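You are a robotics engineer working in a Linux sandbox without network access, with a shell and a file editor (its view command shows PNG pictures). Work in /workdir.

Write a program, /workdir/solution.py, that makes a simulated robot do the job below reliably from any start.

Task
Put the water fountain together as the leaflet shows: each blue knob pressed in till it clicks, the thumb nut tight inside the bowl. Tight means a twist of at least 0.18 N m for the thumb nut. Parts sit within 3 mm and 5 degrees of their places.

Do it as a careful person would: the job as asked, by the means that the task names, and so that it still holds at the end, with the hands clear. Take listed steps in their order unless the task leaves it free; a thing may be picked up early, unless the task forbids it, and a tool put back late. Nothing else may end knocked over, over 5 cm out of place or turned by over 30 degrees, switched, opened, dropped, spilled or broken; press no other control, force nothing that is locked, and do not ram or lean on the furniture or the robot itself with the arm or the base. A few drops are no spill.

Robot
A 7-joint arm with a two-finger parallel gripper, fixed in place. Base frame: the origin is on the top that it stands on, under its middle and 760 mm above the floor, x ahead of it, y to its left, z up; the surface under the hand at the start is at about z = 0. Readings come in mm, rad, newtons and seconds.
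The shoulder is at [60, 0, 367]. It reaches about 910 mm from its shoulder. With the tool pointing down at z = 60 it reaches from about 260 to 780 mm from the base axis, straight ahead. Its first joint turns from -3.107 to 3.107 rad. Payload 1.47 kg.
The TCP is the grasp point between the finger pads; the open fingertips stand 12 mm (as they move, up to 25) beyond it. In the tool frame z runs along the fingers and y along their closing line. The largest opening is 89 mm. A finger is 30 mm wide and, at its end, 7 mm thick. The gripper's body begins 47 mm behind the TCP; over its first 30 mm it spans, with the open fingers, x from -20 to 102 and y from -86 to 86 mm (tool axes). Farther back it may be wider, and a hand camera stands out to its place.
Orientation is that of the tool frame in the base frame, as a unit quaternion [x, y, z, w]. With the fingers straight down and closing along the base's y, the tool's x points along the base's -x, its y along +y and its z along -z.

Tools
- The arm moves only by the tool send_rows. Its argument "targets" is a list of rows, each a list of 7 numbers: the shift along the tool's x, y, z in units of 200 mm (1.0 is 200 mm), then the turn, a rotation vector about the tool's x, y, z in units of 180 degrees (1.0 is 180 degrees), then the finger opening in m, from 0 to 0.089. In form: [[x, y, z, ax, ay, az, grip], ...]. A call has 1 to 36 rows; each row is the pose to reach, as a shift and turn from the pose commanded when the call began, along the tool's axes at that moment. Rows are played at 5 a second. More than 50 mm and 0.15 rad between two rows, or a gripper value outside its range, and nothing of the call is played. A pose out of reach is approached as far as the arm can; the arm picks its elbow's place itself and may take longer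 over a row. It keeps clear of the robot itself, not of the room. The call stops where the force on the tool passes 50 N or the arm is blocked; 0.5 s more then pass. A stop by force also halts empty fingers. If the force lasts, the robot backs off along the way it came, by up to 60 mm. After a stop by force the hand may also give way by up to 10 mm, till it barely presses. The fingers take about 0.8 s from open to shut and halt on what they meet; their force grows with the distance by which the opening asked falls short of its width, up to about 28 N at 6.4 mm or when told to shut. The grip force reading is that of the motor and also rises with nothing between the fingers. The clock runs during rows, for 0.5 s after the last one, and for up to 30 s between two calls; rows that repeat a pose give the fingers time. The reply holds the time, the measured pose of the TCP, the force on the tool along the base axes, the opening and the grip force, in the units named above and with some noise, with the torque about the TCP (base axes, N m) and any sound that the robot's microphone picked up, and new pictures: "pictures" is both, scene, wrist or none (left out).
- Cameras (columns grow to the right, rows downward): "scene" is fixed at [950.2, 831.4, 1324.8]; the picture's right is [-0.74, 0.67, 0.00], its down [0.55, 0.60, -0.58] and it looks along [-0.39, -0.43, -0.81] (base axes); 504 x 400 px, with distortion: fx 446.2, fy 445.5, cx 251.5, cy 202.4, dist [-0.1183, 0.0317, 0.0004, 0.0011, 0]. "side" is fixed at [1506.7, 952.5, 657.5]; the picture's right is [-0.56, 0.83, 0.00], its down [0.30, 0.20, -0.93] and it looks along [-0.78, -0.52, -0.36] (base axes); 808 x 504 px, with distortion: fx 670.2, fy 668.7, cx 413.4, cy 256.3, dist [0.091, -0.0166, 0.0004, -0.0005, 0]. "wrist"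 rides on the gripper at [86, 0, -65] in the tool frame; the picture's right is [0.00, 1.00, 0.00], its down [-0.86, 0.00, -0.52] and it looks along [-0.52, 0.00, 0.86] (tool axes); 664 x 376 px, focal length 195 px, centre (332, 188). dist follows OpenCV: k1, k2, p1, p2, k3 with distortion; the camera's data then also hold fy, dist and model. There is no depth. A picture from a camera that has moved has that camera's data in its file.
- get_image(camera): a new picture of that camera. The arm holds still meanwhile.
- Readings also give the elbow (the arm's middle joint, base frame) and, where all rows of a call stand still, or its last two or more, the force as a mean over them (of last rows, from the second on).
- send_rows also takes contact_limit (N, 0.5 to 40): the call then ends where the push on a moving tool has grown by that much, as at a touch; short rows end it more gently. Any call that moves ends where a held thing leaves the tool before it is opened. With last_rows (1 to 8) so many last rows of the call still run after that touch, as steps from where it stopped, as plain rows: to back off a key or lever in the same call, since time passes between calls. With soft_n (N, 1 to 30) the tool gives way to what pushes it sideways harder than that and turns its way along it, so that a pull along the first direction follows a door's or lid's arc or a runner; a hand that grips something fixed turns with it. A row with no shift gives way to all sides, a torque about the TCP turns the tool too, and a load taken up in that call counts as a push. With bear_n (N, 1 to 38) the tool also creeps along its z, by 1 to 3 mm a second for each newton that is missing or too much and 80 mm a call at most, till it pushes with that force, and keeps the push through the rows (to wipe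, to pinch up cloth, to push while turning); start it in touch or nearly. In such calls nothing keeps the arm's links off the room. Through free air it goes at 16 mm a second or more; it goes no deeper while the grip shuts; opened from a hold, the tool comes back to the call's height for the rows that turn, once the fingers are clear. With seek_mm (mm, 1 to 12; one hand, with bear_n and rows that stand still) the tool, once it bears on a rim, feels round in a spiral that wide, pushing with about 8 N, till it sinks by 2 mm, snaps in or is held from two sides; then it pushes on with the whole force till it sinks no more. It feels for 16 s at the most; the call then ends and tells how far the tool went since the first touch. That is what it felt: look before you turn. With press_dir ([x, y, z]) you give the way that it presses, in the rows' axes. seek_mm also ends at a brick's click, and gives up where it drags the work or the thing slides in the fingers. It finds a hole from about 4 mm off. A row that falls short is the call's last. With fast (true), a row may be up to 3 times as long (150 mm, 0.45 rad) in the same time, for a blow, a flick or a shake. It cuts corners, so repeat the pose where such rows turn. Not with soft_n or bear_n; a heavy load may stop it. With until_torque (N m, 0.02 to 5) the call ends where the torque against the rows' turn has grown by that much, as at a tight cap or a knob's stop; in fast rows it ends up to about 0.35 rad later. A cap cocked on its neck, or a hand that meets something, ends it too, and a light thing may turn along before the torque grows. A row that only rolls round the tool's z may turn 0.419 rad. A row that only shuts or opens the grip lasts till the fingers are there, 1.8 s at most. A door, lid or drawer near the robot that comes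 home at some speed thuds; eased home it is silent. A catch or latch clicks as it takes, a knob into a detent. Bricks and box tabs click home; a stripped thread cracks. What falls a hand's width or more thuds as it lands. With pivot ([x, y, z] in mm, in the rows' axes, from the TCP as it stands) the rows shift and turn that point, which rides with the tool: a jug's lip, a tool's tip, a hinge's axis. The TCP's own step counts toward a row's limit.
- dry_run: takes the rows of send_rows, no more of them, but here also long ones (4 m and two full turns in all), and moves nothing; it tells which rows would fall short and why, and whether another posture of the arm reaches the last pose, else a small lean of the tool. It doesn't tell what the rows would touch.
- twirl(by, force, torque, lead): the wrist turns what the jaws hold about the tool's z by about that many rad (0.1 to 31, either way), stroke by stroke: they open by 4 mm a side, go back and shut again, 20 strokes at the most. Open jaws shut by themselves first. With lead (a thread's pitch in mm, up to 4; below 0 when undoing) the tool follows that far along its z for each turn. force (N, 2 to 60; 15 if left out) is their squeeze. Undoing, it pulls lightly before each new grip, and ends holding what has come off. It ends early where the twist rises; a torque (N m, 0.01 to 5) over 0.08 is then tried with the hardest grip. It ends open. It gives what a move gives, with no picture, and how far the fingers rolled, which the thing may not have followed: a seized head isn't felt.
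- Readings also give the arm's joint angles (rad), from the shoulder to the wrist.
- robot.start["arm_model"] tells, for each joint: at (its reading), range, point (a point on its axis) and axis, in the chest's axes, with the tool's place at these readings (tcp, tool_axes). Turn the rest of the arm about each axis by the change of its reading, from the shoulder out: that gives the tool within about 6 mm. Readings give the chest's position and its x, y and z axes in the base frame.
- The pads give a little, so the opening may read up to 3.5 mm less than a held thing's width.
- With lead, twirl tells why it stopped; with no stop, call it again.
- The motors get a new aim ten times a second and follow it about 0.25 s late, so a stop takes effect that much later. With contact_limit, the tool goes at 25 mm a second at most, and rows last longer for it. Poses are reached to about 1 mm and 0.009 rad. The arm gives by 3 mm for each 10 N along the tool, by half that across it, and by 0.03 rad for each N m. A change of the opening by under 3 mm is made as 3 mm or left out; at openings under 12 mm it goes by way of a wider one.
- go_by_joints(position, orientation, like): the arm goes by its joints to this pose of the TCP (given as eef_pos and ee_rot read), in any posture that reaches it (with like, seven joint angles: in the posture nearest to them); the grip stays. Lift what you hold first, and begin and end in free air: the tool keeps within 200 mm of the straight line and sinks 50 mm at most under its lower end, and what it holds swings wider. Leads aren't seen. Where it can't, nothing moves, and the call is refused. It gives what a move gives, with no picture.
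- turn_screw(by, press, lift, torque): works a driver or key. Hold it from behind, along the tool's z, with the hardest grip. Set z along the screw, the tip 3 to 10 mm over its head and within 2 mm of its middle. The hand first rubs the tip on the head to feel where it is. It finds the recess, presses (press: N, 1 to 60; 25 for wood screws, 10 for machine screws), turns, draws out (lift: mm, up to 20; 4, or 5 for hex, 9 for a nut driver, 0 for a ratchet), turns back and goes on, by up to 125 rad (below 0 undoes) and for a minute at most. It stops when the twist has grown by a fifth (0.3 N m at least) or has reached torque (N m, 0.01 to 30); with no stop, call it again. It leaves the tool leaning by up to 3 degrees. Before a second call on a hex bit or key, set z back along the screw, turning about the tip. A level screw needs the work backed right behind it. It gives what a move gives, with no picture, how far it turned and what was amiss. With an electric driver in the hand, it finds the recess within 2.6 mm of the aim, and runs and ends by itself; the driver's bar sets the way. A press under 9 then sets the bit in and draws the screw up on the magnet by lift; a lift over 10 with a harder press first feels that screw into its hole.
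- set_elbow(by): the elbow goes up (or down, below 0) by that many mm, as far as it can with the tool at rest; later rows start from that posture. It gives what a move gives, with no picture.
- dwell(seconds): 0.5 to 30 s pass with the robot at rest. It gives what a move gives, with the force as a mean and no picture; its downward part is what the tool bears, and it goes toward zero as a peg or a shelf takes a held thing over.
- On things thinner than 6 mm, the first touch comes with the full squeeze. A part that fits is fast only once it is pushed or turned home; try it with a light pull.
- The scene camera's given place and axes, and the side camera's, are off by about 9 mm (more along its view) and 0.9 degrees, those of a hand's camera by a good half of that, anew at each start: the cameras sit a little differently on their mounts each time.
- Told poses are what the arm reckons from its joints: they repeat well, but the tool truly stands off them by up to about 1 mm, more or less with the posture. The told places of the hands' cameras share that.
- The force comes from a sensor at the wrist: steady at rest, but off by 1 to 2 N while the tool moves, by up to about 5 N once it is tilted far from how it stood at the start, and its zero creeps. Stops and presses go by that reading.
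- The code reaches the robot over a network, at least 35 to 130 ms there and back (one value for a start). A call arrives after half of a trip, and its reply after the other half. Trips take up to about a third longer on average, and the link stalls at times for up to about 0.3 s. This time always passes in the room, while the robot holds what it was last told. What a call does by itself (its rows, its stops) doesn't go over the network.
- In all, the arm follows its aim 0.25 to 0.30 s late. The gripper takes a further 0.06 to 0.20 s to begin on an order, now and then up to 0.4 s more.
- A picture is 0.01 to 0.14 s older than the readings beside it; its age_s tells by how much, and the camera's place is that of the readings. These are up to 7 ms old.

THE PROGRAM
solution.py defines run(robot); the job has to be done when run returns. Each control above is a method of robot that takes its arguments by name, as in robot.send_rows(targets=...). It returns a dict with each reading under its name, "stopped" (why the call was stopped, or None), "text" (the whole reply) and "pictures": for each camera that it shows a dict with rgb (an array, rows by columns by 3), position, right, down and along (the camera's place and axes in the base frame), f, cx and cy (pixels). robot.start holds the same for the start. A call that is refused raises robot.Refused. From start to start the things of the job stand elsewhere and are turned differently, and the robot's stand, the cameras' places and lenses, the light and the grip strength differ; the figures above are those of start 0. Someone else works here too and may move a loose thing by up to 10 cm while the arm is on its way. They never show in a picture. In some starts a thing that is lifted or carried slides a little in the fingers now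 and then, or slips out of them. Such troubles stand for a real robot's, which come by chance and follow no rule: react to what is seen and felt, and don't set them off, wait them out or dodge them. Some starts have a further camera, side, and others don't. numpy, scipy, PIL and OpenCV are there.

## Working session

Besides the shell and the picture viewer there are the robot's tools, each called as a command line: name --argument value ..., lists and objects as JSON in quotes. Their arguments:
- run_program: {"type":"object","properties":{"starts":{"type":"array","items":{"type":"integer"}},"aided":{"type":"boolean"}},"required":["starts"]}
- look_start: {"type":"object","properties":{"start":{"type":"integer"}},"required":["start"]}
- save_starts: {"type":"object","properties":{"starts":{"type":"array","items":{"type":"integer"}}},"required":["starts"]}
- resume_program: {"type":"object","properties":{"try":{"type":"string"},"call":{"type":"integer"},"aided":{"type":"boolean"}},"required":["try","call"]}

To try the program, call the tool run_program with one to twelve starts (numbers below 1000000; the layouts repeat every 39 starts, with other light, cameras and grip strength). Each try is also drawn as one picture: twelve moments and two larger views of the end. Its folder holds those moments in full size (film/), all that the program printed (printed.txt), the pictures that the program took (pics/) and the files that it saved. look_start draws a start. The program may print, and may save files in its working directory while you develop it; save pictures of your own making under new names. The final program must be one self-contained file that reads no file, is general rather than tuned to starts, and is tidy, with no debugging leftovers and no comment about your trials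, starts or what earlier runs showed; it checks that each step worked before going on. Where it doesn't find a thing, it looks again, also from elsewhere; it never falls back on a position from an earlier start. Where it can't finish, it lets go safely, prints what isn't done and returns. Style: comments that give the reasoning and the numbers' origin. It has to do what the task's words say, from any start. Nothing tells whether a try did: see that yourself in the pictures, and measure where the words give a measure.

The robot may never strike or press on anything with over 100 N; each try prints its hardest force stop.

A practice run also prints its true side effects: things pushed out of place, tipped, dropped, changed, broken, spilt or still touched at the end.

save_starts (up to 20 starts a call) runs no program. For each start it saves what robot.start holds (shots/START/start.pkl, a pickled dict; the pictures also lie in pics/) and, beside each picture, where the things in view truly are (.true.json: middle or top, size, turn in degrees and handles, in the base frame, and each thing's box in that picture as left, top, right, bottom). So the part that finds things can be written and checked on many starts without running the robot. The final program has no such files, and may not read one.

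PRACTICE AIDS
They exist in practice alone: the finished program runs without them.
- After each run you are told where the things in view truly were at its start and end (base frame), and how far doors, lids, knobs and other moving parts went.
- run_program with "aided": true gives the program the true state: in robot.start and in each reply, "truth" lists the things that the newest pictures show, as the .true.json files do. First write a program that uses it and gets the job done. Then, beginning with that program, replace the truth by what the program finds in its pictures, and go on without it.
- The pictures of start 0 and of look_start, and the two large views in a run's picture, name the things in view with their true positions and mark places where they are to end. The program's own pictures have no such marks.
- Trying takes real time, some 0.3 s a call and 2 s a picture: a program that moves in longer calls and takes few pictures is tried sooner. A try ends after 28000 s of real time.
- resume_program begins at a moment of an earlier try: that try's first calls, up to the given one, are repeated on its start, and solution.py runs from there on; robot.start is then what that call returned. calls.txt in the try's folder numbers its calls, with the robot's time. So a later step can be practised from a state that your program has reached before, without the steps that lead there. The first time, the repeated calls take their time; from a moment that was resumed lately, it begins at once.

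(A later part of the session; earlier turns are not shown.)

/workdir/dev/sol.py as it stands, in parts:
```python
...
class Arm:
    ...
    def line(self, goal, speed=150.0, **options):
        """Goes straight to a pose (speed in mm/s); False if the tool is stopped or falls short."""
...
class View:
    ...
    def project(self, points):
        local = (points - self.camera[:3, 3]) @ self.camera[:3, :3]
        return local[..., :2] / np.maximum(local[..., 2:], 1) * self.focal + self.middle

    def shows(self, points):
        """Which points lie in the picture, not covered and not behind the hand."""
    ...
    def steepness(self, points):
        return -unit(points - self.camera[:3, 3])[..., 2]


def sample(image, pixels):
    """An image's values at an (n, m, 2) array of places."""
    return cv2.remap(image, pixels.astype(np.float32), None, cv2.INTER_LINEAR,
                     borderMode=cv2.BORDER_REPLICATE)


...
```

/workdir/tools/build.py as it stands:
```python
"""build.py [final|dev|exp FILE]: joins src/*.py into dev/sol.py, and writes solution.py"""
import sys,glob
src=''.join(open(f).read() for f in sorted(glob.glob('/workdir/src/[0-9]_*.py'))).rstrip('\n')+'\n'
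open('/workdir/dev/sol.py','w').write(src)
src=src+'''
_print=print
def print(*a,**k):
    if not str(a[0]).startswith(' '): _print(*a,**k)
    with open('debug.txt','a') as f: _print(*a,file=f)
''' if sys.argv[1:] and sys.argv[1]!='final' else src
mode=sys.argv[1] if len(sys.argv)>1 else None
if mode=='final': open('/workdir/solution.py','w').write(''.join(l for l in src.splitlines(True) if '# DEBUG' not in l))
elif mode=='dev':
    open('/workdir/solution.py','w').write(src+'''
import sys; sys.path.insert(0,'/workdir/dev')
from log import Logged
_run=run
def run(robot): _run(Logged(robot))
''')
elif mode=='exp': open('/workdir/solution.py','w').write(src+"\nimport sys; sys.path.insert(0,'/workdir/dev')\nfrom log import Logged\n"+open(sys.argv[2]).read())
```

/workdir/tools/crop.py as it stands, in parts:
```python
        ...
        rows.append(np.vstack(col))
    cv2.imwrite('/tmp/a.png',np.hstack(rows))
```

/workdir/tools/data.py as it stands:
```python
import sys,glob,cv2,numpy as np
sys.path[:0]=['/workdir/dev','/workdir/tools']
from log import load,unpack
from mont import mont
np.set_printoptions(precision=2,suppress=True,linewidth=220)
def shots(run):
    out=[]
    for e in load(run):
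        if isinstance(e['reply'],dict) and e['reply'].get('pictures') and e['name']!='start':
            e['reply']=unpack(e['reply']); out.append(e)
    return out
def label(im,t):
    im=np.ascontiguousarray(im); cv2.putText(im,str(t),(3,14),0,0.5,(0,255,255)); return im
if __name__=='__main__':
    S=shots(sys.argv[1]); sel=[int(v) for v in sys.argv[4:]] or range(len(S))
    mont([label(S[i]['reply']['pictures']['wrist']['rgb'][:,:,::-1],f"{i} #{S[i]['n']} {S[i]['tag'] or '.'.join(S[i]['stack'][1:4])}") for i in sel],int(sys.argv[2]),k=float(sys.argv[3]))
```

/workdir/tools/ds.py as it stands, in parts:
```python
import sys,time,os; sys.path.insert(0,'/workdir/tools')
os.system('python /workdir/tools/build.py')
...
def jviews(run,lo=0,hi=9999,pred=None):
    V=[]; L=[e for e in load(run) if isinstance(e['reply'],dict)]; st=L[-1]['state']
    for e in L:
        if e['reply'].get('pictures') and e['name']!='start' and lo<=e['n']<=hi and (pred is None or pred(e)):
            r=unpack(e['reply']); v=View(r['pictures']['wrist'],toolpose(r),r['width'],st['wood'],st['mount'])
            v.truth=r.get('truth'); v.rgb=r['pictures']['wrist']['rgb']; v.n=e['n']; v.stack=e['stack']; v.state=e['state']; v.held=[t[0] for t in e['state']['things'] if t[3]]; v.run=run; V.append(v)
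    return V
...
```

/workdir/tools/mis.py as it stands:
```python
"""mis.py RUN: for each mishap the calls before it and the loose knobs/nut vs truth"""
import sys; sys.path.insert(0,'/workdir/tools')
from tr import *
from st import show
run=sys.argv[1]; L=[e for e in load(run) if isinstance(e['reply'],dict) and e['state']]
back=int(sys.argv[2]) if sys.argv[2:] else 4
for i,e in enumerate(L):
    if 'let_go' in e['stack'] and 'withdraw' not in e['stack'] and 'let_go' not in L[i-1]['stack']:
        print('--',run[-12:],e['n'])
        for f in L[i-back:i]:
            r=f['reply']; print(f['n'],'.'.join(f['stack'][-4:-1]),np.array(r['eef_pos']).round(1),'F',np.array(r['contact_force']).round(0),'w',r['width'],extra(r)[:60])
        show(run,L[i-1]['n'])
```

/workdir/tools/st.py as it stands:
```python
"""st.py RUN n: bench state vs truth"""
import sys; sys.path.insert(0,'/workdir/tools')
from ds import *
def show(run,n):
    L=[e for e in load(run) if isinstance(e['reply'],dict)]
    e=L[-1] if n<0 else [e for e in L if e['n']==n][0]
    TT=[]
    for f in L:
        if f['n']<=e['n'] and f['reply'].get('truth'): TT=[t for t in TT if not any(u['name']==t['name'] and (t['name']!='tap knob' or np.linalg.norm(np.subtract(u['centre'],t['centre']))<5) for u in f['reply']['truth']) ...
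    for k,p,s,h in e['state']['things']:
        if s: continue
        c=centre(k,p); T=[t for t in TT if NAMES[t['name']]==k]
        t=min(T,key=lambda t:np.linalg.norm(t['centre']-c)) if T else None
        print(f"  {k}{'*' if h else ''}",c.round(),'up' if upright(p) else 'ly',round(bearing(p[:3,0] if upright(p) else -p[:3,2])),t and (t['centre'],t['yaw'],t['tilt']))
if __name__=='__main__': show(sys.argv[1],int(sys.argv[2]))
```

View /workdir/runs/041_start414/film.png

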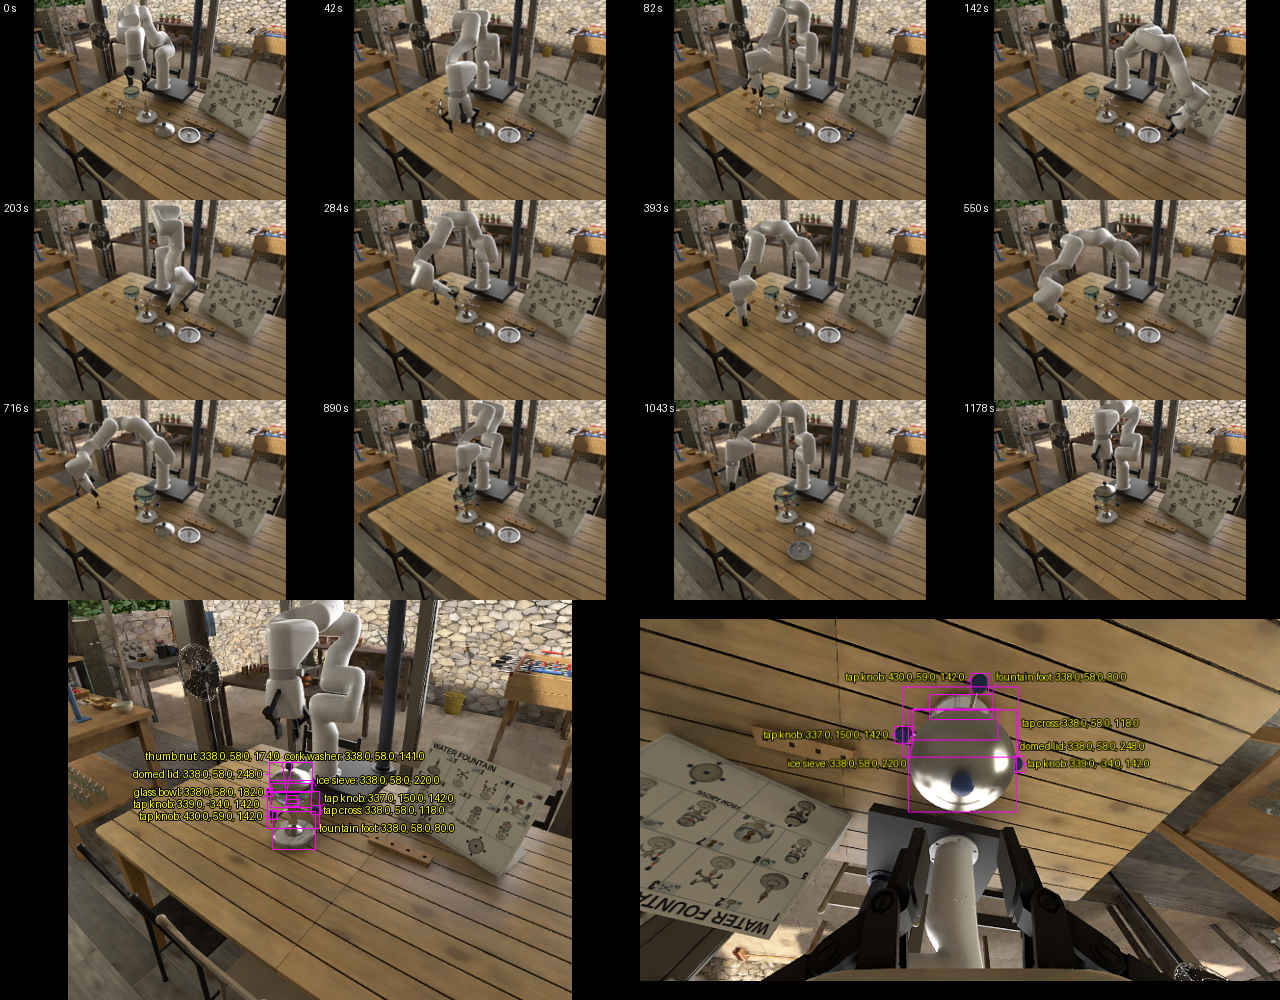

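```bash
cd /workdir && cat > /tmp/s9.py <<'E'
import sys,glob,os; sys.path.insert(0,'/workdir/tools')
from ds import *
ims=[]
for run in ('041_start414','041_start440','039_start402','041_start410'):
    V=jviews('/workdir/runs/'+run,hi=30,pred=lambda e:'tour' in e['stack'])
    x,y=np.meshgrid(np.arange(-300,1100,4),np.arange(-900,1100,4),indexing='ij'); g=np.dstack([x,y,0*x]).astype(float)
    tot=0; W=1e-6
    for v in V:
        w=v.shows(g)*np.maximum(v.steepness(g),0)**4
        tot=tot+w[...,None]*sample(v.rgb,v.project(g)); W=W+w
    im=(tot/W[...,None]).astype(np.uint8)[:,:,::-1].copy()
    for X in range(0,1100,100): cv2.line(im,(0,(X+300)//4),(500,(X+300)//4),(0,255,0),1); cv2.putText(im,str(X),(0,(X+300)//4),0,.35,(0,0,255))
    for Y in range(-800,1100,200): cv2.putText(im,str(Y),((Y+900)//4-10,10),0,.35,(0,0,255)); cv2.line(im,((Y+900)//4,12),((Y+900)//4,350),(0,160,0),1)
    ims.append(im)
cv2.imwrite('/tmp/a.png',np.vstack([np.hstack(ims[:2]),np.hstack(ims[2:])]))
E
python /tmp/s9.py
```

```text
(no output)
```

View /tmp/a.png

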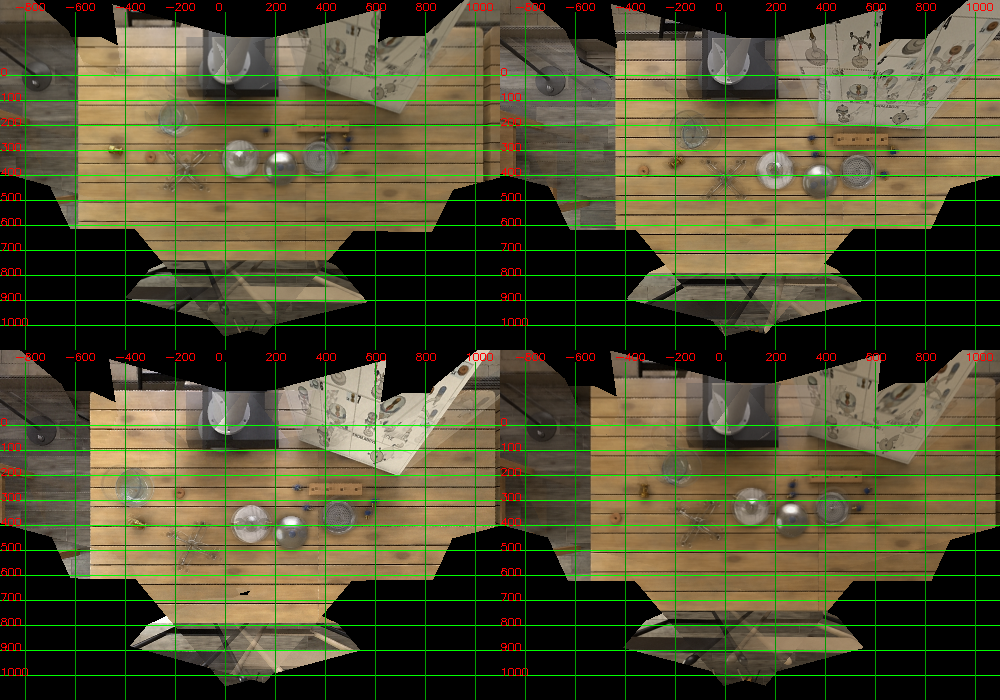

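```bash
cd /workdir; python tools/build.py dev; df -h /workdir | tail -1; du -sh runs
```

```text
/dev/vda        252G   10G   72G  13% /
7.9G	runs
```

run_program --starts '[444,445,446,447,448,450]' --aided true

```text
start 444: the program ran to its end; ended at 1340 s after 651 calls; force stops 0; side effects: none; picture: runs/042_start444/film.png
truly, at the start (base frame, mm): fountain foot middle [361.0, 6.0, 80.0], turned 88.0 degrees; tap cross middle [447.0, -217.0, 19.0], turned 148.0 degrees; cork washer middle [395.0, -260.0, 4.0], turned 92.0 degrees; glass bowl middle [245.0, -330.0, 38.0], turned 90.0 degrees; ice sieve middle [385.0, 325.0, 16.0], turned 90.0 degrees; domed lid middle [430.0, 162.0, 33.0], turned 90.0 degrees; tap knob middle [254.0, 213.0, 12.0], turned -16.0 degrees; tap knob middle [333.0, 153.0, 12.0], turned -49.0 degrees; tap knob middle [390.0, 431.0, 12.0], turned 34.0 degrees; tap knob middle [286.0, 471.0, 12.0], turned -136.0 degrees; thumb nut middle [347.0, -414.0, 16.0], turned 176.0 degrees
truly, at the end (base frame, mm): fountain foot middle [315.0, 47.0, 80.0], turned 87.0 degrees; tap cross middle [315.0, 47.0, 118.0], turned 177.0 degrees; cork washer middle [395.0, -260.0, 4.0], turned 92.0 degrees; glass bowl middle [245.0, -330.0, 38.0], turned 90.0 degrees; ice sieve middle [385.0, 325.0, 16.0], turned 90.0 degrees; domed lid middle [430.0, 162.0, 33.0], turned 90.0 degrees; tap knob middle [407.0, 42.0, 142.0], turned 27.0 degrees; tap knob middle [331.0, 148.0, 11.0], turned -142.0 degrees; tap knob middle [310.0, -45.0, 142.0], turned 0.0 degrees; tap knob middle [321.0, 139.0, 142.0], turned 71.0 degrees; thumb nut middle [347.0, -414.0, 16.0], turned 176.0 degrees
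With the cross: the foot is not where it was.
With the knob: the fingers did not get round the knob.
With the knob: the fingers closed to 17 mm on the knob.
With the knob: the fingers cannot get at the knob.
With the knob: the fingers cannot get at the knob.
With the knob: the fingers cannot get at the knob.
With the knob: the fingers cannot get at the knob.
With the knob: the fingers cannot get at the knob.
With the knob: the fingers cannot get at the knob.
With the knob: the fingers cannot get at the knob.
With the knob: the fingers cannot get at the knob.
With the knob: the fingers cannot get at the knob.
With the knob: the fingers cannot get at the knob.
With the knob: the fingers cannot get at the knob.
With the knob: the fingers cannot get at the knob.
Not done: the knob, washer, bowl, nut, sieve, lid still to go on.

start 445: the program ran to its end; ended at 983 s after 492 calls; force stops 0; side effects: none; picture: runs/042_start445/film.png
truly, at the start (base frame, mm): fountain foot middle [287.0, 42.0, 80.0], turned 91.0 degrees; tap cross middle [315.0, -158.0, 19.0], turned 140.0 degrees; cork washer middle [285.0, -375.0, 4.0], turned -70.0 degrees; glass bowl middle [147.0, -263.0, 38.0], turned 89.0 degrees; ice sieve middle [271.0, 380.0, 16.0], turned 93.0 degrees; domed lid middle [324.0, 206.0, 33.0], turned 88.0 degrees; tap knob middle [256.0, 510.0, 12.0], turned 36.0 degrees; tap knob middle [219.0, 258.0, 12.0], turned -127.0 degrees; tap knob middle [206.0, 515.0, 12.0], turned -76.0 degrees; tap knob middle [175.0, 229.0, 12.0], turned 179.0 degrees; thumb nut middle [291.0, -452.0, 16.0], turned -134.0 degrees
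truly, at the end (base frame, mm): fountain foot middle [285.0, 41.0, 80.0], turned 92.0 degrees; tap cross middle [285.0, 42.0, 118.0], turned -178.0 degrees; cork washer middle [285.0, 41.0, 141.0], turned 37.0 degrees; glass bowl middle [284.0, 42.0, 182.0], turned 166.0 degrees; ice sieve middle [285.0, 41.0, 220.0], turned 48.0 degrees; domed lid middle [285.0, 41.0, 248.0], turned 89.0 degrees; tap knob middle [288.0, -50.0, 142.0], turned -58.0 degrees; tap knob middle [193.0, 39.0, 142.0], turned 61.0 degrees; tap knob middle [377.0, 44.0, 142.0], turned 1.0 degrees; tap knob middle [282.0, 134.0, 142.0], turned 31.0 degrees; thumb nut middle [285.0, 41.0, 174.0], turned 14.0 degrees
The fountain is put together.

start 446: the program ran to its end; ended at 1187 s after 567 calls; force stops 0; side effects: none; picture: runs/042_start446/film.png
truly, at the start (base frame, mm): fountain foot middle [400.0, 140.0, 80.0], turned 90.0 degrees; tap cross middle [462.0, -91.0, 19.0], turned 148.0 degrees; cork washer middle [295.0, -338.0, 4.0], turned 161.0 degrees; glass bowl middle [245.0, -180.0, 38.0], turned 90.0 degrees; ice sieve middle [385.0, 475.0, 16.0], turned 90.0 degrees; domed lid middle [410.0, 314.0, 33.0], turned 84.0 degrees; tap knob middle [259.0, 352.0, 12.0], turned 18.0 degrees; tap knob middle [266.0, 215.0, 12.0], turned 141.0 degrees; tap knob middle [306.0, 587.0, 12.0], turned -3.0 degrees; tap knob middle [409.0, 571.0, 12.0], turned 10.0 degrees; thumb nut middle [370.0, -353.0, 16.0], turned 47.0 degrees
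truly, at the end (base frame, mm): fountain foot middle [400.0, 140.0, 80.0], turned 90.0 degrees; tap cross middle [400.0, 140.0, 118.0], turned 180.0 degrees; cork washer middle [400.0, 139.0, 141.0], turned -103.0 degrees; glass bowl middle [400.0, 140.0, 182.0], turned -121.0 degrees; ice sieve middle [400.0, 139.0, 220.0], turned 60.0 degrees; domed lid middle [399.0, 139.0, 248.0], turned 68.0 degrees; tap knob middle [308.0, 141.0, 142.0], turned 120.0 degrees; tap knob middle [400.0, 48.0, 142.0], turned -29.0 degrees; tap knob middle [492.0, 140.0, 142.0], turned 46.0 degrees; tap knob middle [401.0, 232.0, 142.0], turned 17.0 degrees; thumb nut middle [400.0, 140.0, 174.0], turned 58.0 degrees
The fountain is put together.

start 447: the program ran to its end; ended at 1016 s after 530 calls; force stops 0; side effects: none; picture: runs/042_start447/film.png
truly, at the start (base frame, mm): fountain foot middle [350.0, 140.0, 80.0], turned 90.0 degrees; tap cross middle [371.0, -52.0, 19.0], turned 136.0 degrees; cork washer middle [329.0, -182.0, 4.0], turned 99.0 degrees; glass bowl middle [195.0, -180.0, 38.0], turned 90.0 degrees; ice sieve middle [335.0, 475.0, 16.0], turned 90.0 degrees; domed lid middle [380.0, 312.0, 33.0], turned 90.0 degrees; tap knob middle [232.0, 478.0, 12.0], turned 93.0 degrees; tap knob middle [267.0, 368.0, 12.0], turned -42.0 degrees; tap knob middle [253.0, 591.0, 12.0], turned -113.0 degrees; tap knob middle [209.0, 656.0, 12.0], turned -54.0 degrees; thumb nut middle [309.0, -258.0, 16.0], turned -66.0 degrees; knob holder middle [198.0, 455.0, 10.0], turned -178.0 degrees; leaflet middle [-1.0, 623.0, 133.0], turned 73.0 degrees
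truly, at the end (base frame, mm): fountain foot middle [350.0, 140.0, 80.0], turned 90.0 degrees; tap cross middle [350.0, 140.0, 118.0], turned 180.0 degrees; cork washer middle [351.0, 141.0, 141.0], turned -172.0 degrees; glass bowl middle [349.0, 141.0, 182.0], turned -106.0 degrees; ice sieve middle [350.0, 141.0, 220.0], turned 59.0 degrees; domed lid middle [350.0, 140.0, 248.0], turned 89.0 degrees; tap knob middle [258.0, 141.0, 142.0], turned 119.0 degrees; tap knob middle [442.0, 140.0, 142.0], turned -31.0 degrees; tap knob middle [351.0, 232.0, 142.0], turned 45.0 degrees; tap knob middle [350.0, 48.0, 142.0], turned -57.0 degrees; thumb nut middle [350.0, 140.0, 174.0], turned 54.0 degrees
The fountain is put together.

start 448: the program ran to its end; ended at 973 s after 539 calls; force stops 0; side effects: none; picture: runs/042_start448/film.png
truly, at the start (base frame, mm): fountain foot middle [400.0, 90.0, 80.0], turned 90.0 degrees; tap cross middle [433.0, -118.0, 19.0], turned 135.0 degrees; cork washer middle [353.0, -153.0, 4.0], turned 63.0 degrees; glass bowl middle [245.0, -230.0, 38.0], turned 90.0 degrees; ice sieve middle [383.0, 413.0, 16.0], turned 91.0 degrees; domed lid middle [424.0, 252.0, 33.0], turned 87.0 degrees; tap knob middle [258.0, 222.0, 12.0], turned -3.0 degrees; tap knob middle [243.0, 349.0, 25.0], turned 89.0 degrees; tap knob middle [326.0, 578.0, 12.0], turned -30.0 degrees; tap knob middle [312.0, 532.0, 12.0], turned -119.0 degrees; thumb nut middle [272.0, -407.0, 16.0], turned 43.0 degrees
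truly, at the end (base frame, mm): fountain foot middle [400.0, 90.0, 80.0], turned 89.0 degrees; tap cross middle [400.0, 90.0, 118.0], turned 179.0 degrees; cork washer middle [399.0, 91.0, 141.0], turned 107.0 degrees; glass bowl middle [399.0, 91.0, 182.0], turned -137.0 degrees; ice sieve middle [398.0, 91.0, 220.0], turned 46.0 degrees; domed lid middle [398.0, 91.0, 248.0], turned 94.0 degrees; tap knob middle [399.0, -2.0, 142.0], turned -60.0 degrees; tap knob middle [492.0, 89.0, 142.0], turned 42.0 degrees; tap knob middle [401.0, 182.0, 142.0], turned 29.0 degrees; tap knob middle [308.0, 92.0, 142.0], turned 119.0 degrees; thumb nut middle [400.0, 90.0, 174.0], turned 58.0 degrees
The fountain is put together.

start 450: the program ran to its end; ended at 945 s after 473 calls; force stops 0; side effects: none; picture: runs/042_start450/film.png
truly, at the start (base frame, mm): fountain foot middle [393.0, 3.0, 80.0], turned 90.0 degrees; tap cross middle [455.0, -235.0, 19.0], turned 142.0 degrees; cork washer middle [393.0, -546.0, 4.0], turned 103.0 degrees; glass bowl middle [245.0, -330.0, 38.0], turned 90.0 degrees; ice sieve middle [375.0, 347.0, 16.0], turned 90.0 degrees; domed lid middle [430.0, 162.0, 33.0], turned 90.0 degrees; tap knob middle [292.0, 213.0, 12.0], turned -33.0 degrees; tap knob middle [305.0, 130.0, 12.0], turned 45.0 degrees; tap knob middle [309.0, 173.0, 12.0], turned 4.0 degrees; tap knob middle [254.0, 119.0, 12.0], turned 132.0 degrees; thumb nut middle [293.0, -483.0, 16.0], turned -54.0 degrees
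truly, at the end (base frame, mm): fountain foot middle [393.0, 3.0, 80.0], turned 90.0 degrees; tap cross middle [393.0, 3.0, 118.0], turned 180.0 degrees; cork washer middle [393.0, 3.0, 141.0], turned -144.0 degrees; glass bowl middle [394.0, 4.0, 182.0], turned -136.0 degrees; ice sieve middle [395.0, 4.0, 220.0], turned 45.0 degrees; domed lid middle [394.0, 3.0, 248.0], turned 76.0 degrees; tap knob middle [485.0, 3.0, 142.0], turned 31.0 degrees; tap knob middle [393.0, -89.0, 142.0], turned -60.0 degrees; tap knob middle [393.0, 95.0, 142.0], turned 45.0 degrees; tap knob middle [301.0, 4.0, 142.0], turned 74.0 degrees; thumb nut middle [393.0, 3.0, 174.0], turned 31.0 degrees
The fountain is put together.
```

```bash
cd /workdir; head -60 runs/042_start444/debug.txt; python tools/mis.py runs/042_start444 3 | cut -c1-260 | head -40
```

```text
With the cross: the foot is not where it was.
 near cross [0.65 0.5 ]
 over cross 1.1 2.2 0.28
 released 1.8 0.37 1.9
 sockets 0.39 [-1.2 -0.2]
 near knob [0.39 0.4 ]
 pitch -2 [-0.1  0.1 -0. ]
 over knob -2.6 19.2 0.05
 snap 18
 sockets 0.36 [-1.5 -0. ]
 near knob [0.56 0.43]
 pitch -2 [-0.3  0.   0. ]
 over knob -2.6 18.9 0.02
 snap 14
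 sockets 0.35 [-1.2 -0.2]
 near knob [0.52 0.43]
 pitch -4 [-0.4 -0.1 -0.1]
With the knob: the fingers did not get round the knob.
 foot [-0.2 -0.4] 0.55
 sockets 0.36 [-1.6 -0.3]
 near knob [0.28 0.21]
 replan knob
 sockets 0.35 [-1.  -0.3]
 replan knob
 sockets 0.35 [-1.3 -0.1]
 near knob [0.31 0.13]
 pitch -10 [ 1.9 -2.2  0.2]
 sockets 0.36 [-1.2 -0.1]
 replan knob
 sockets 0.36 [-1.3 -0.2]
 near knob [0.5  0.43]
 pitch -1 [ 0.1 -0.  -0.4]
 over knob -3.8 18.4 0.0
 snap 26
 sockets 0.32 [-0.8 -0.6]
 near knob [0.45 0.28]
 pitch 3 [ 0.5 -0.4  0.4]
With the knob: the fingers closed to 17 mm on the knob.
 foot [-0.4 -0.8] 0.53
 sockets 0.31 [-1.2 -0.5]
With the knob: the fingers cannot get at the knob.
 foot [-0.3 -0.5] 0.53
 sockets 0.32 [-0.8 -0.5]
With the knob: the fingers cannot get at the knob.
 foot [-0.2 -0.5] 0.54
 sockets 0.33 [-0.9 -0.5]
With the knob: the fingers cannot get at the knob.
 foot [-0.4 -0.5] 0.54
 sockets 0.32 [-0.9 -0.6]
With the knob: the fingers cannot get at the knob.
 foot [-0.7 -0.5] 0.53
 sockets 0.33 [-0.7 -0.7]
With the knob: the fingers cannot get at the knob.
 foot [-0.6 -1.1] 0.52
 sockets 0.32 [-0.8 -0.7]
With the knob: the fingers cannot get at the knob.
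 foot [-1.1 -0.7] 0.51
 sockets 0.33 [-0.9 -0.6]
With the knob: the fingers cannot get at the knob.
 foot [-1.1 -0.6] 0.5
-- 042_start444 44
41 find_foot.look_from.look [364.1 -60.6 182.9] F [0. 0. 0.] w 88.8 
42 find_foot.look_from.go [380.8   2.7 204.7] F [-0.  0.  0.] w 88.8 
43 find_foot.look_from.look [380.9   2.7 205.4] F [ 0. -0.  0.] w 88.8 
  lid [432. 163.  33.] up 0 ([430.0, 162.0, 33.0], 90.0, 0)
  cross [ 448. -216.   19.] up -32 ([447.0, -217.0, 19.0], 148.0, 0)
  bowl [ 247. -329.   38.] up 0 ([245.0, -330.0, 38.0], 90.0, 0)
  sieve [387. 326.  16.] up 0 ([385.0, 325.0, 16.0], 90.0, 0)
  nut [ 349. -413.   16.] ly -96 ([347.0, -414.0, 16.0], 176.0, 93)
  holder [282. 351.  10.] up 90 ([279.0, 350.0, 10.0], 180.0, 0)
  washer [ 398. -260.    4.] up 0 ([395.0, -260.0, 4.0], 92.0, 0)
  knob [256. 214.  11.] ly -14 ([254.0, 213.0, 12.0], -16.0, 90)
  knob [335. 154.  11.] ly -43 ([333.0, 153.0, 12.0], -49.0, 90)
  knob [287. 471.  11.] ly -130 ([286.0, 471.0, 12.0], -136.0, 90)
  knob [392. 432.  11.] ly 35 ([390.0, 431.0, 12.0], 34.0, 90)
  leaflet [149. 459.  -0.] up 74 ([56.0, 485.0, 133.0], 73.0, 0)
-- 042_start444 193
190 step.take.look [295.4 481.5  63.2] F [ 0. -1.  1.] w 29.6 
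191 step.take.line [295.4 481.6  63.1] F [ 1. -0.  0.] w 29.6 
192 step.take.line [295.1 481.4  43.3] F [ 1. -0.  0.] w 29.6 stopped in row 9: the force on the tool changed by as much a
  leaflet [148. 458.  -0.] up 73 ([56.0, 485.0, 133.0], 73.0, 0)
  lid [430. 163.  33.] up 0 ([430.0, 162.0, 33.0], 90.0, 0)
  bowl [ 245. -330.   38.] up 0 ([245.0, -330.0, 38.0], 90.0, 0)
  sieve [386. 325.  16.] up 0 ([385.0, 325.0, 16.0], 90.0, 0)
  nut [ 347. -413.   16.] ly -95 ([347.0, -414.0, 16.0], 176.0, 93)
  holder [279. 351.  10.] up 90 ([279.0, 349.0, 10.0], -180.0, 0)
  washer [ 396. -259.    4.] up 0 ([395.0, -260.0, 4.0], 92.0, 0)
  knob [333. 154.  11.] ly -47 ([333.0, 153.0, 12.0], -49.0, 90)
  knob [285. 472.  11.] ly -136 ([286.0, 471.0, 12.0], -136.0, 90)
-- 042_start444 340
337 step.take.line [322.2 181.6  66.1] F [ 0. -0.  0.] w 40.8 
338 step.take.line [322.2 181.4  31.5] F [ 1. -0.  0.] w 40.8 
339 step.take.jaws [323.  183.3  34.6] F [-0.  1.  9.] w 16.8 
  leaflet [148. 458.  -0.] up 73 ([56.0, 485.0, 133.0], 73.0, 0)
  lid [431. 163.  33.] up 0 ([430.0, 162.0, 33.0], 90.0, 0)
  bowl [ 246. -329.   38.] up 0 ([245.0, -330.0, 38.0], 90.0, 0)
  sieve [385. 326.  16.] up 0 ([385.0, 325.0, 16.0], 90.0, 0)
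  nut [ 348. -412.   16.] ly -97 ([347.0, -414.0, 16.0], 176.0, 93)
  holder [279. 351.  10.] up 90 ([279.0, 349.0, 10.0], -180.0, 0)
  washer [ 395. -259.    4.] up 0 ([395.0, -260.0, 4.0], 92.0, 0)
```

View /workdir/runs/042_start444/film.png

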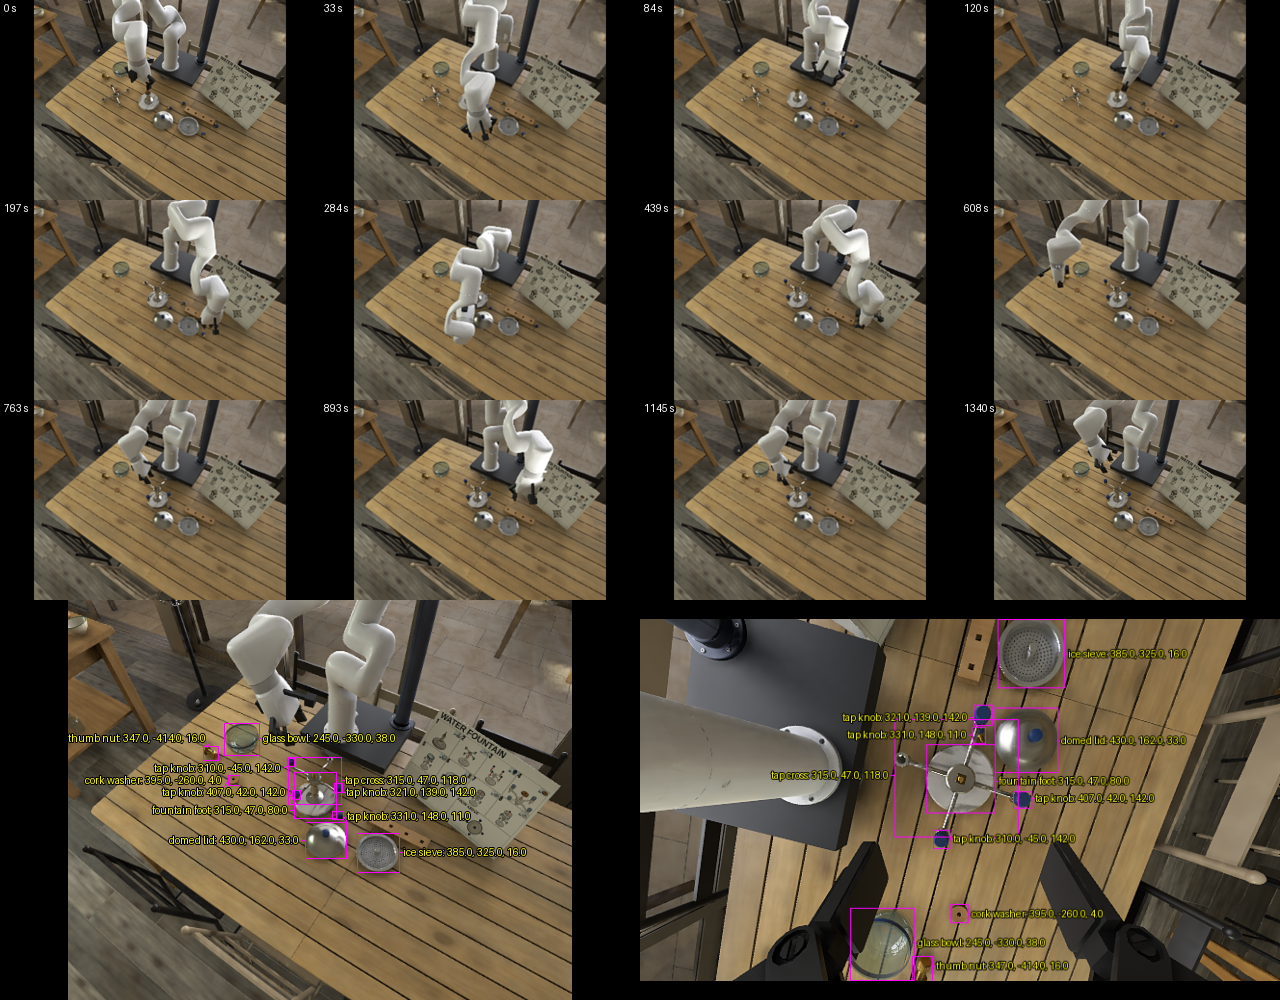

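```bash
cd /workdir && ls && wc -l src/*.py && cat src/0_head.py src/1_shapes.py
```

```text
dev
pics
runs
shots
solution.py
src
start0
tools
   90 src/0_head.py
  108 src/1_shapes.py
  197 src/2_arm.py
  273 src/3_see.py
  202 src/4_find.py
  108 src/5_grasp.py
  305 src/6_bench.py
  343 src/7_job.py
 1626 total
"""Puts the water fountain together in the leaflet's order.

Lengths are in mm and angles in degrees, but for the joints (rad). A pose is a 4x4 matrix in
the base frame, where the table top is z = 0. A part's own frame has its origin in the middle
of its underside and z up, as the part sits in the finished fountain.
"""
import collections
import copy
import itertools
import re

import cv2
import numpy as np
from scipy.spatial.transform import Rotation


class Trouble(Exception):
    """A step did not work out; the text says how."""


# ---------------------------------------------------------------------------------- poses

UP = np.array([0.0, 0.0, 1.0])


def shift(*xyz):
    pose = np.eye(4)
    pose[:3, 3] = np.hstack(xyz)
    return pose


def turn(axis, degrees):
    pose = np.eye(4)
    pose[:3, :3] = Rotation.from_euler(axis, degrees, degrees=True).as_matrix()
    return pose


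def nudge(amounts):
    """The pose for a shift and a rotation vector."""
    pose = shift(amounts[:3])
    pose[:3, :3] = Rotation.from_rotvec(amounts[3:], degrees=True).as_matrix()
    return pose


def inverse(pose):
    return np.linalg.inv(pose)


def carry(pose, points):
    """Points given in the frame of a pose (or of each of many), in the outer frame."""
    return points @ np.swapaxes(pose[..., :3, :3], -1, -2) + pose[..., None, :3, 3]


def unit(vectors):
    return vectors / np.maximum(np.linalg.norm(vectors, axis=-1, keepdims=True), 1e-9)


def bearing(vector):
    return np.degrees(np.arctan2(vector[1], vector[0]))


def heading(yaw):
    return turn("z", yaw)[:3, 0]


def upright(pose):
    return pose[2, 2] > 0.8


def lies(pose):
    return abs(pose[2, 2]) < 0.5


def alike(a, b, distance, degrees):
    """Whether two poses differ by less than a distance and an angle."""
    return apart(a, b) < distance and (a[:3, :3].T @ b[:3, :3]).trace() > 1 + 2 * np.cos(np.radians(degrees))


def apart(a, b):
    return np.linalg.norm(a[:3, 3] - b[:3, 3])


def raised(pose, height):
    return shift(0, 0, height) @ pose


def pointing_down(place, yaw, tilt=0.0):
    """A tool pose with the camera's side towards yaw and the fingers leaning that way by tilt."""
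    return shift(place) @ turn("z", yaw) @ turn("x", 180) @ turn("y", tilt)


# --------------------------------------------------------------------------------- shapes

# Rings (radius, bottom, top, inner radius) that enclose each round part, measured from pictures.
ROUND = {
    "foot": [(72, 0, 21, 0), (34, 21, 34, 0), (19, 34, 115, 0), (10, 115, 136, 0), (4.5, 136, 160, 0)],
    "cross": [(20, 16, 38, 0)],
    "knob": [(4.5, 0, 12, 0), (7.5, 12, 16, 0), (11.3, 16, 34, 0)],
    "washer": [(21, 0, 8, 0)],
    "bowl": [(44, 0, 4.5, 0), (56, 4.5, 20, 42), (62, 20, 42, 52), (64, 42, 75, 59)],
    "nut": [(17, 0, 4, 0), (9.5, 4, 29, 0), (14.5, 29, 49, 0)],
    "sieve": [(58, 0, 3, 0), (66, 3, 18, 52), (8, 3, 32, 0)],
    "lid": [(66, 0, 14, 0), (56, 14, 28, 0), (38, 28, 42, 0), (11.5, 42, 65, 0)],
}
SOCKET_REACH = 92.0                     # from the cross's middle to each of its sockets
SOCKETS = [turn("z", 90 * k) @ shift(SOCKET_REACH, 0, 0) for k in range(4)]
HOLDER_SIZE, HOLE_PITCH = np.array([210.0, 44.0, 20.0]), 55.0
LEAFLET_WIDTH, LEAFLET_LENGTH, LEAFLET_LEAN = 420.0, 295.0, 25.0
SHOULDER = np.array([60.0, 0.0])        # the first joint's axis
WIDE_OPEN = 89.0


# A solid is the pose into its frame, its half sizes and, for a ring, its wall's mean radius.
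def ring(pose, radius, bottom, top, inner=0):
    mean = (radius + inner) / 2 if inner else 0
    return inverse(pose @ shift(0, 0, (bottom + top) / 2)), np.array([radius - mean, (top - bottom) / 2]), mean


def box(pose, low, high):
    low, high = np.array(low, float), np.array(high, float)
    return inverse(pose @ shift((low + high) / 2)), (high - low) / 2, 0


# The robot's own column, the plate under it with the 12 mm that it keeps off that, and its pole.
COLUMN = ring(shift(SHOULDER, 0), 80, 0, 430)
STAND = [COLUMN, box(np.eye(4), (-162, -142, 48), (150, 234, 114)), ring(shift(-115, 165, 0), 30, 0, 1100)]


def solids(kind, pose):
    """The boxes and rings that enclose a thing."""
    if kind == "holder":
        return [box(pose, HOLDER_SIZE * [-.5, -.5, 0], HOLDER_SIZE * [.5, .5, 1])]
    if kind == "leaflet":               # its frame: middle of the lower edge, y to the back
        board = pose @ turn("x", -LEAFLET_LEAN)
        return [box(board, (-LEAFLET_WIDTH / 2, -5, -30), (LEAFLET_WIDTH / 2, 90, LEAFLET_LENGTH))]
    found = [ring(pose, *size) for size in ROUND[kind]]
    if kind == "cross":
        for socket in SOCKETS:
            found += [ring(pose @ socket, 10.5, 16, 38), ring(pose @ socket, 5, 0, 16),
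                      box(pose @ socket, (-SOCKET_REACH, -4.5, 14), (0, 4.5, 36))]
    return found


def skin(kind):
    """Balls (x, y, z, radius) over a part's surface, to test its clearance while it is held."""
    around = np.radians(np.arange(0, 360, 22.5))
    balls = [(radius * np.cos(a), radius * np.sin(a), z, 0)
             for radius, bottom, top, _ in ROUND[kind] for z in (bottom, top) for a in around]
    if kind == "cross":
        for socket in SOCKETS:
            x, y = socket[:2, 3]
            balls += [(x * part, y * part, 26, 10) for part in (.4, .6, .8, 1)] + [(x, y, 5, 5)]
    return np.array(balls)


def fingertip(opening):
    """How far the fingertips stand beyond the TCP: they swing on links 55 long (12 to 25)."""
    return np.sqrt(55.0 ** 2 - (opening / 2 - 9) ** 2) - 30


def hand(opening):
    """Balls (x, y, z, radius) that make up the hand, in the tool frame."""
    tip, balls = fingertip(opening), []
    # A finger is 30 wide; its thickness grows with the distance from its end.
    for back, thick in ((0, 7), (6, 7), (12, 11), (18, 11), (25, 11), (32, 11), (38, 11),
                        (46, 22), (54, 33), (61, 42), (73, 45), (85, 45)):
        across = np.linspace(-15, 15, 6 if back < 40 else 3)
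        balls += [(x, side * (opening / 2 + y), tip - back, 0)
                  for x in across for side in (-1, 1) for y in (0, thick)]
    balls += [(0, y, -67, 21) for y in (-32, -16, 0, 16, 32)]                  # body
    balls += [(0, y, z, 38) for y in (-16, 16) for z in (-105, -135)]
    balls += [(90, y, -74, 24) for y in (-6, 6)]                               # camera
    balls += [(70, 0, -100, 18), (50, 0, -120, 18), (-45, 0, -85, 24), (-45, 0, -107, 24)]
    balls += [(0, 0, z, 47) for z in (-170, -205, -240, -270)]                 # wrist
    return np.array(balls, float)


def gaps(points, radii, obstacles, table=True):
    """For each set of balls (n, k, 3), its least distance from the obstacles and the table."""
    least = (points[..., 2] - radii).min(-1) if table else np.full(len(points), np.inf)
    low = points.min(1) - radii.max() - 60
    high = points.max(1) + radii.max() + 60
    for into, half, mean in obstacles:
        middle, reach = -into[:3, :3].T @ into[:3, 3], np.linalg.norm(half) + mean
        near = np.flatnonzero(((low < middle + reach) & (high > middle - reach)).all(1))
        local = carry(into, points[near])
        if len(half) == 2:
            local = np.stack([np.hypot(local[..., 0], local[..., 1]) - mean, local[..., 2]], -1)
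        out = np.abs(local) - half
        distance = np.linalg.norm(np.maximum(out, 0), axis=-1) + np.minimum(out.max(-1), 0)
        least[near] = np.minimum(least[near], (distance - radii).min(-1))
    return least


def clearance(poses, balls, obstacles, table=True):
    """The least gap at each tool pose, for balls that ride with the tool."""
    return gaps(carry(np.array(poses), balls[:, :3]), balls[:, 3], obstacles, table)
```

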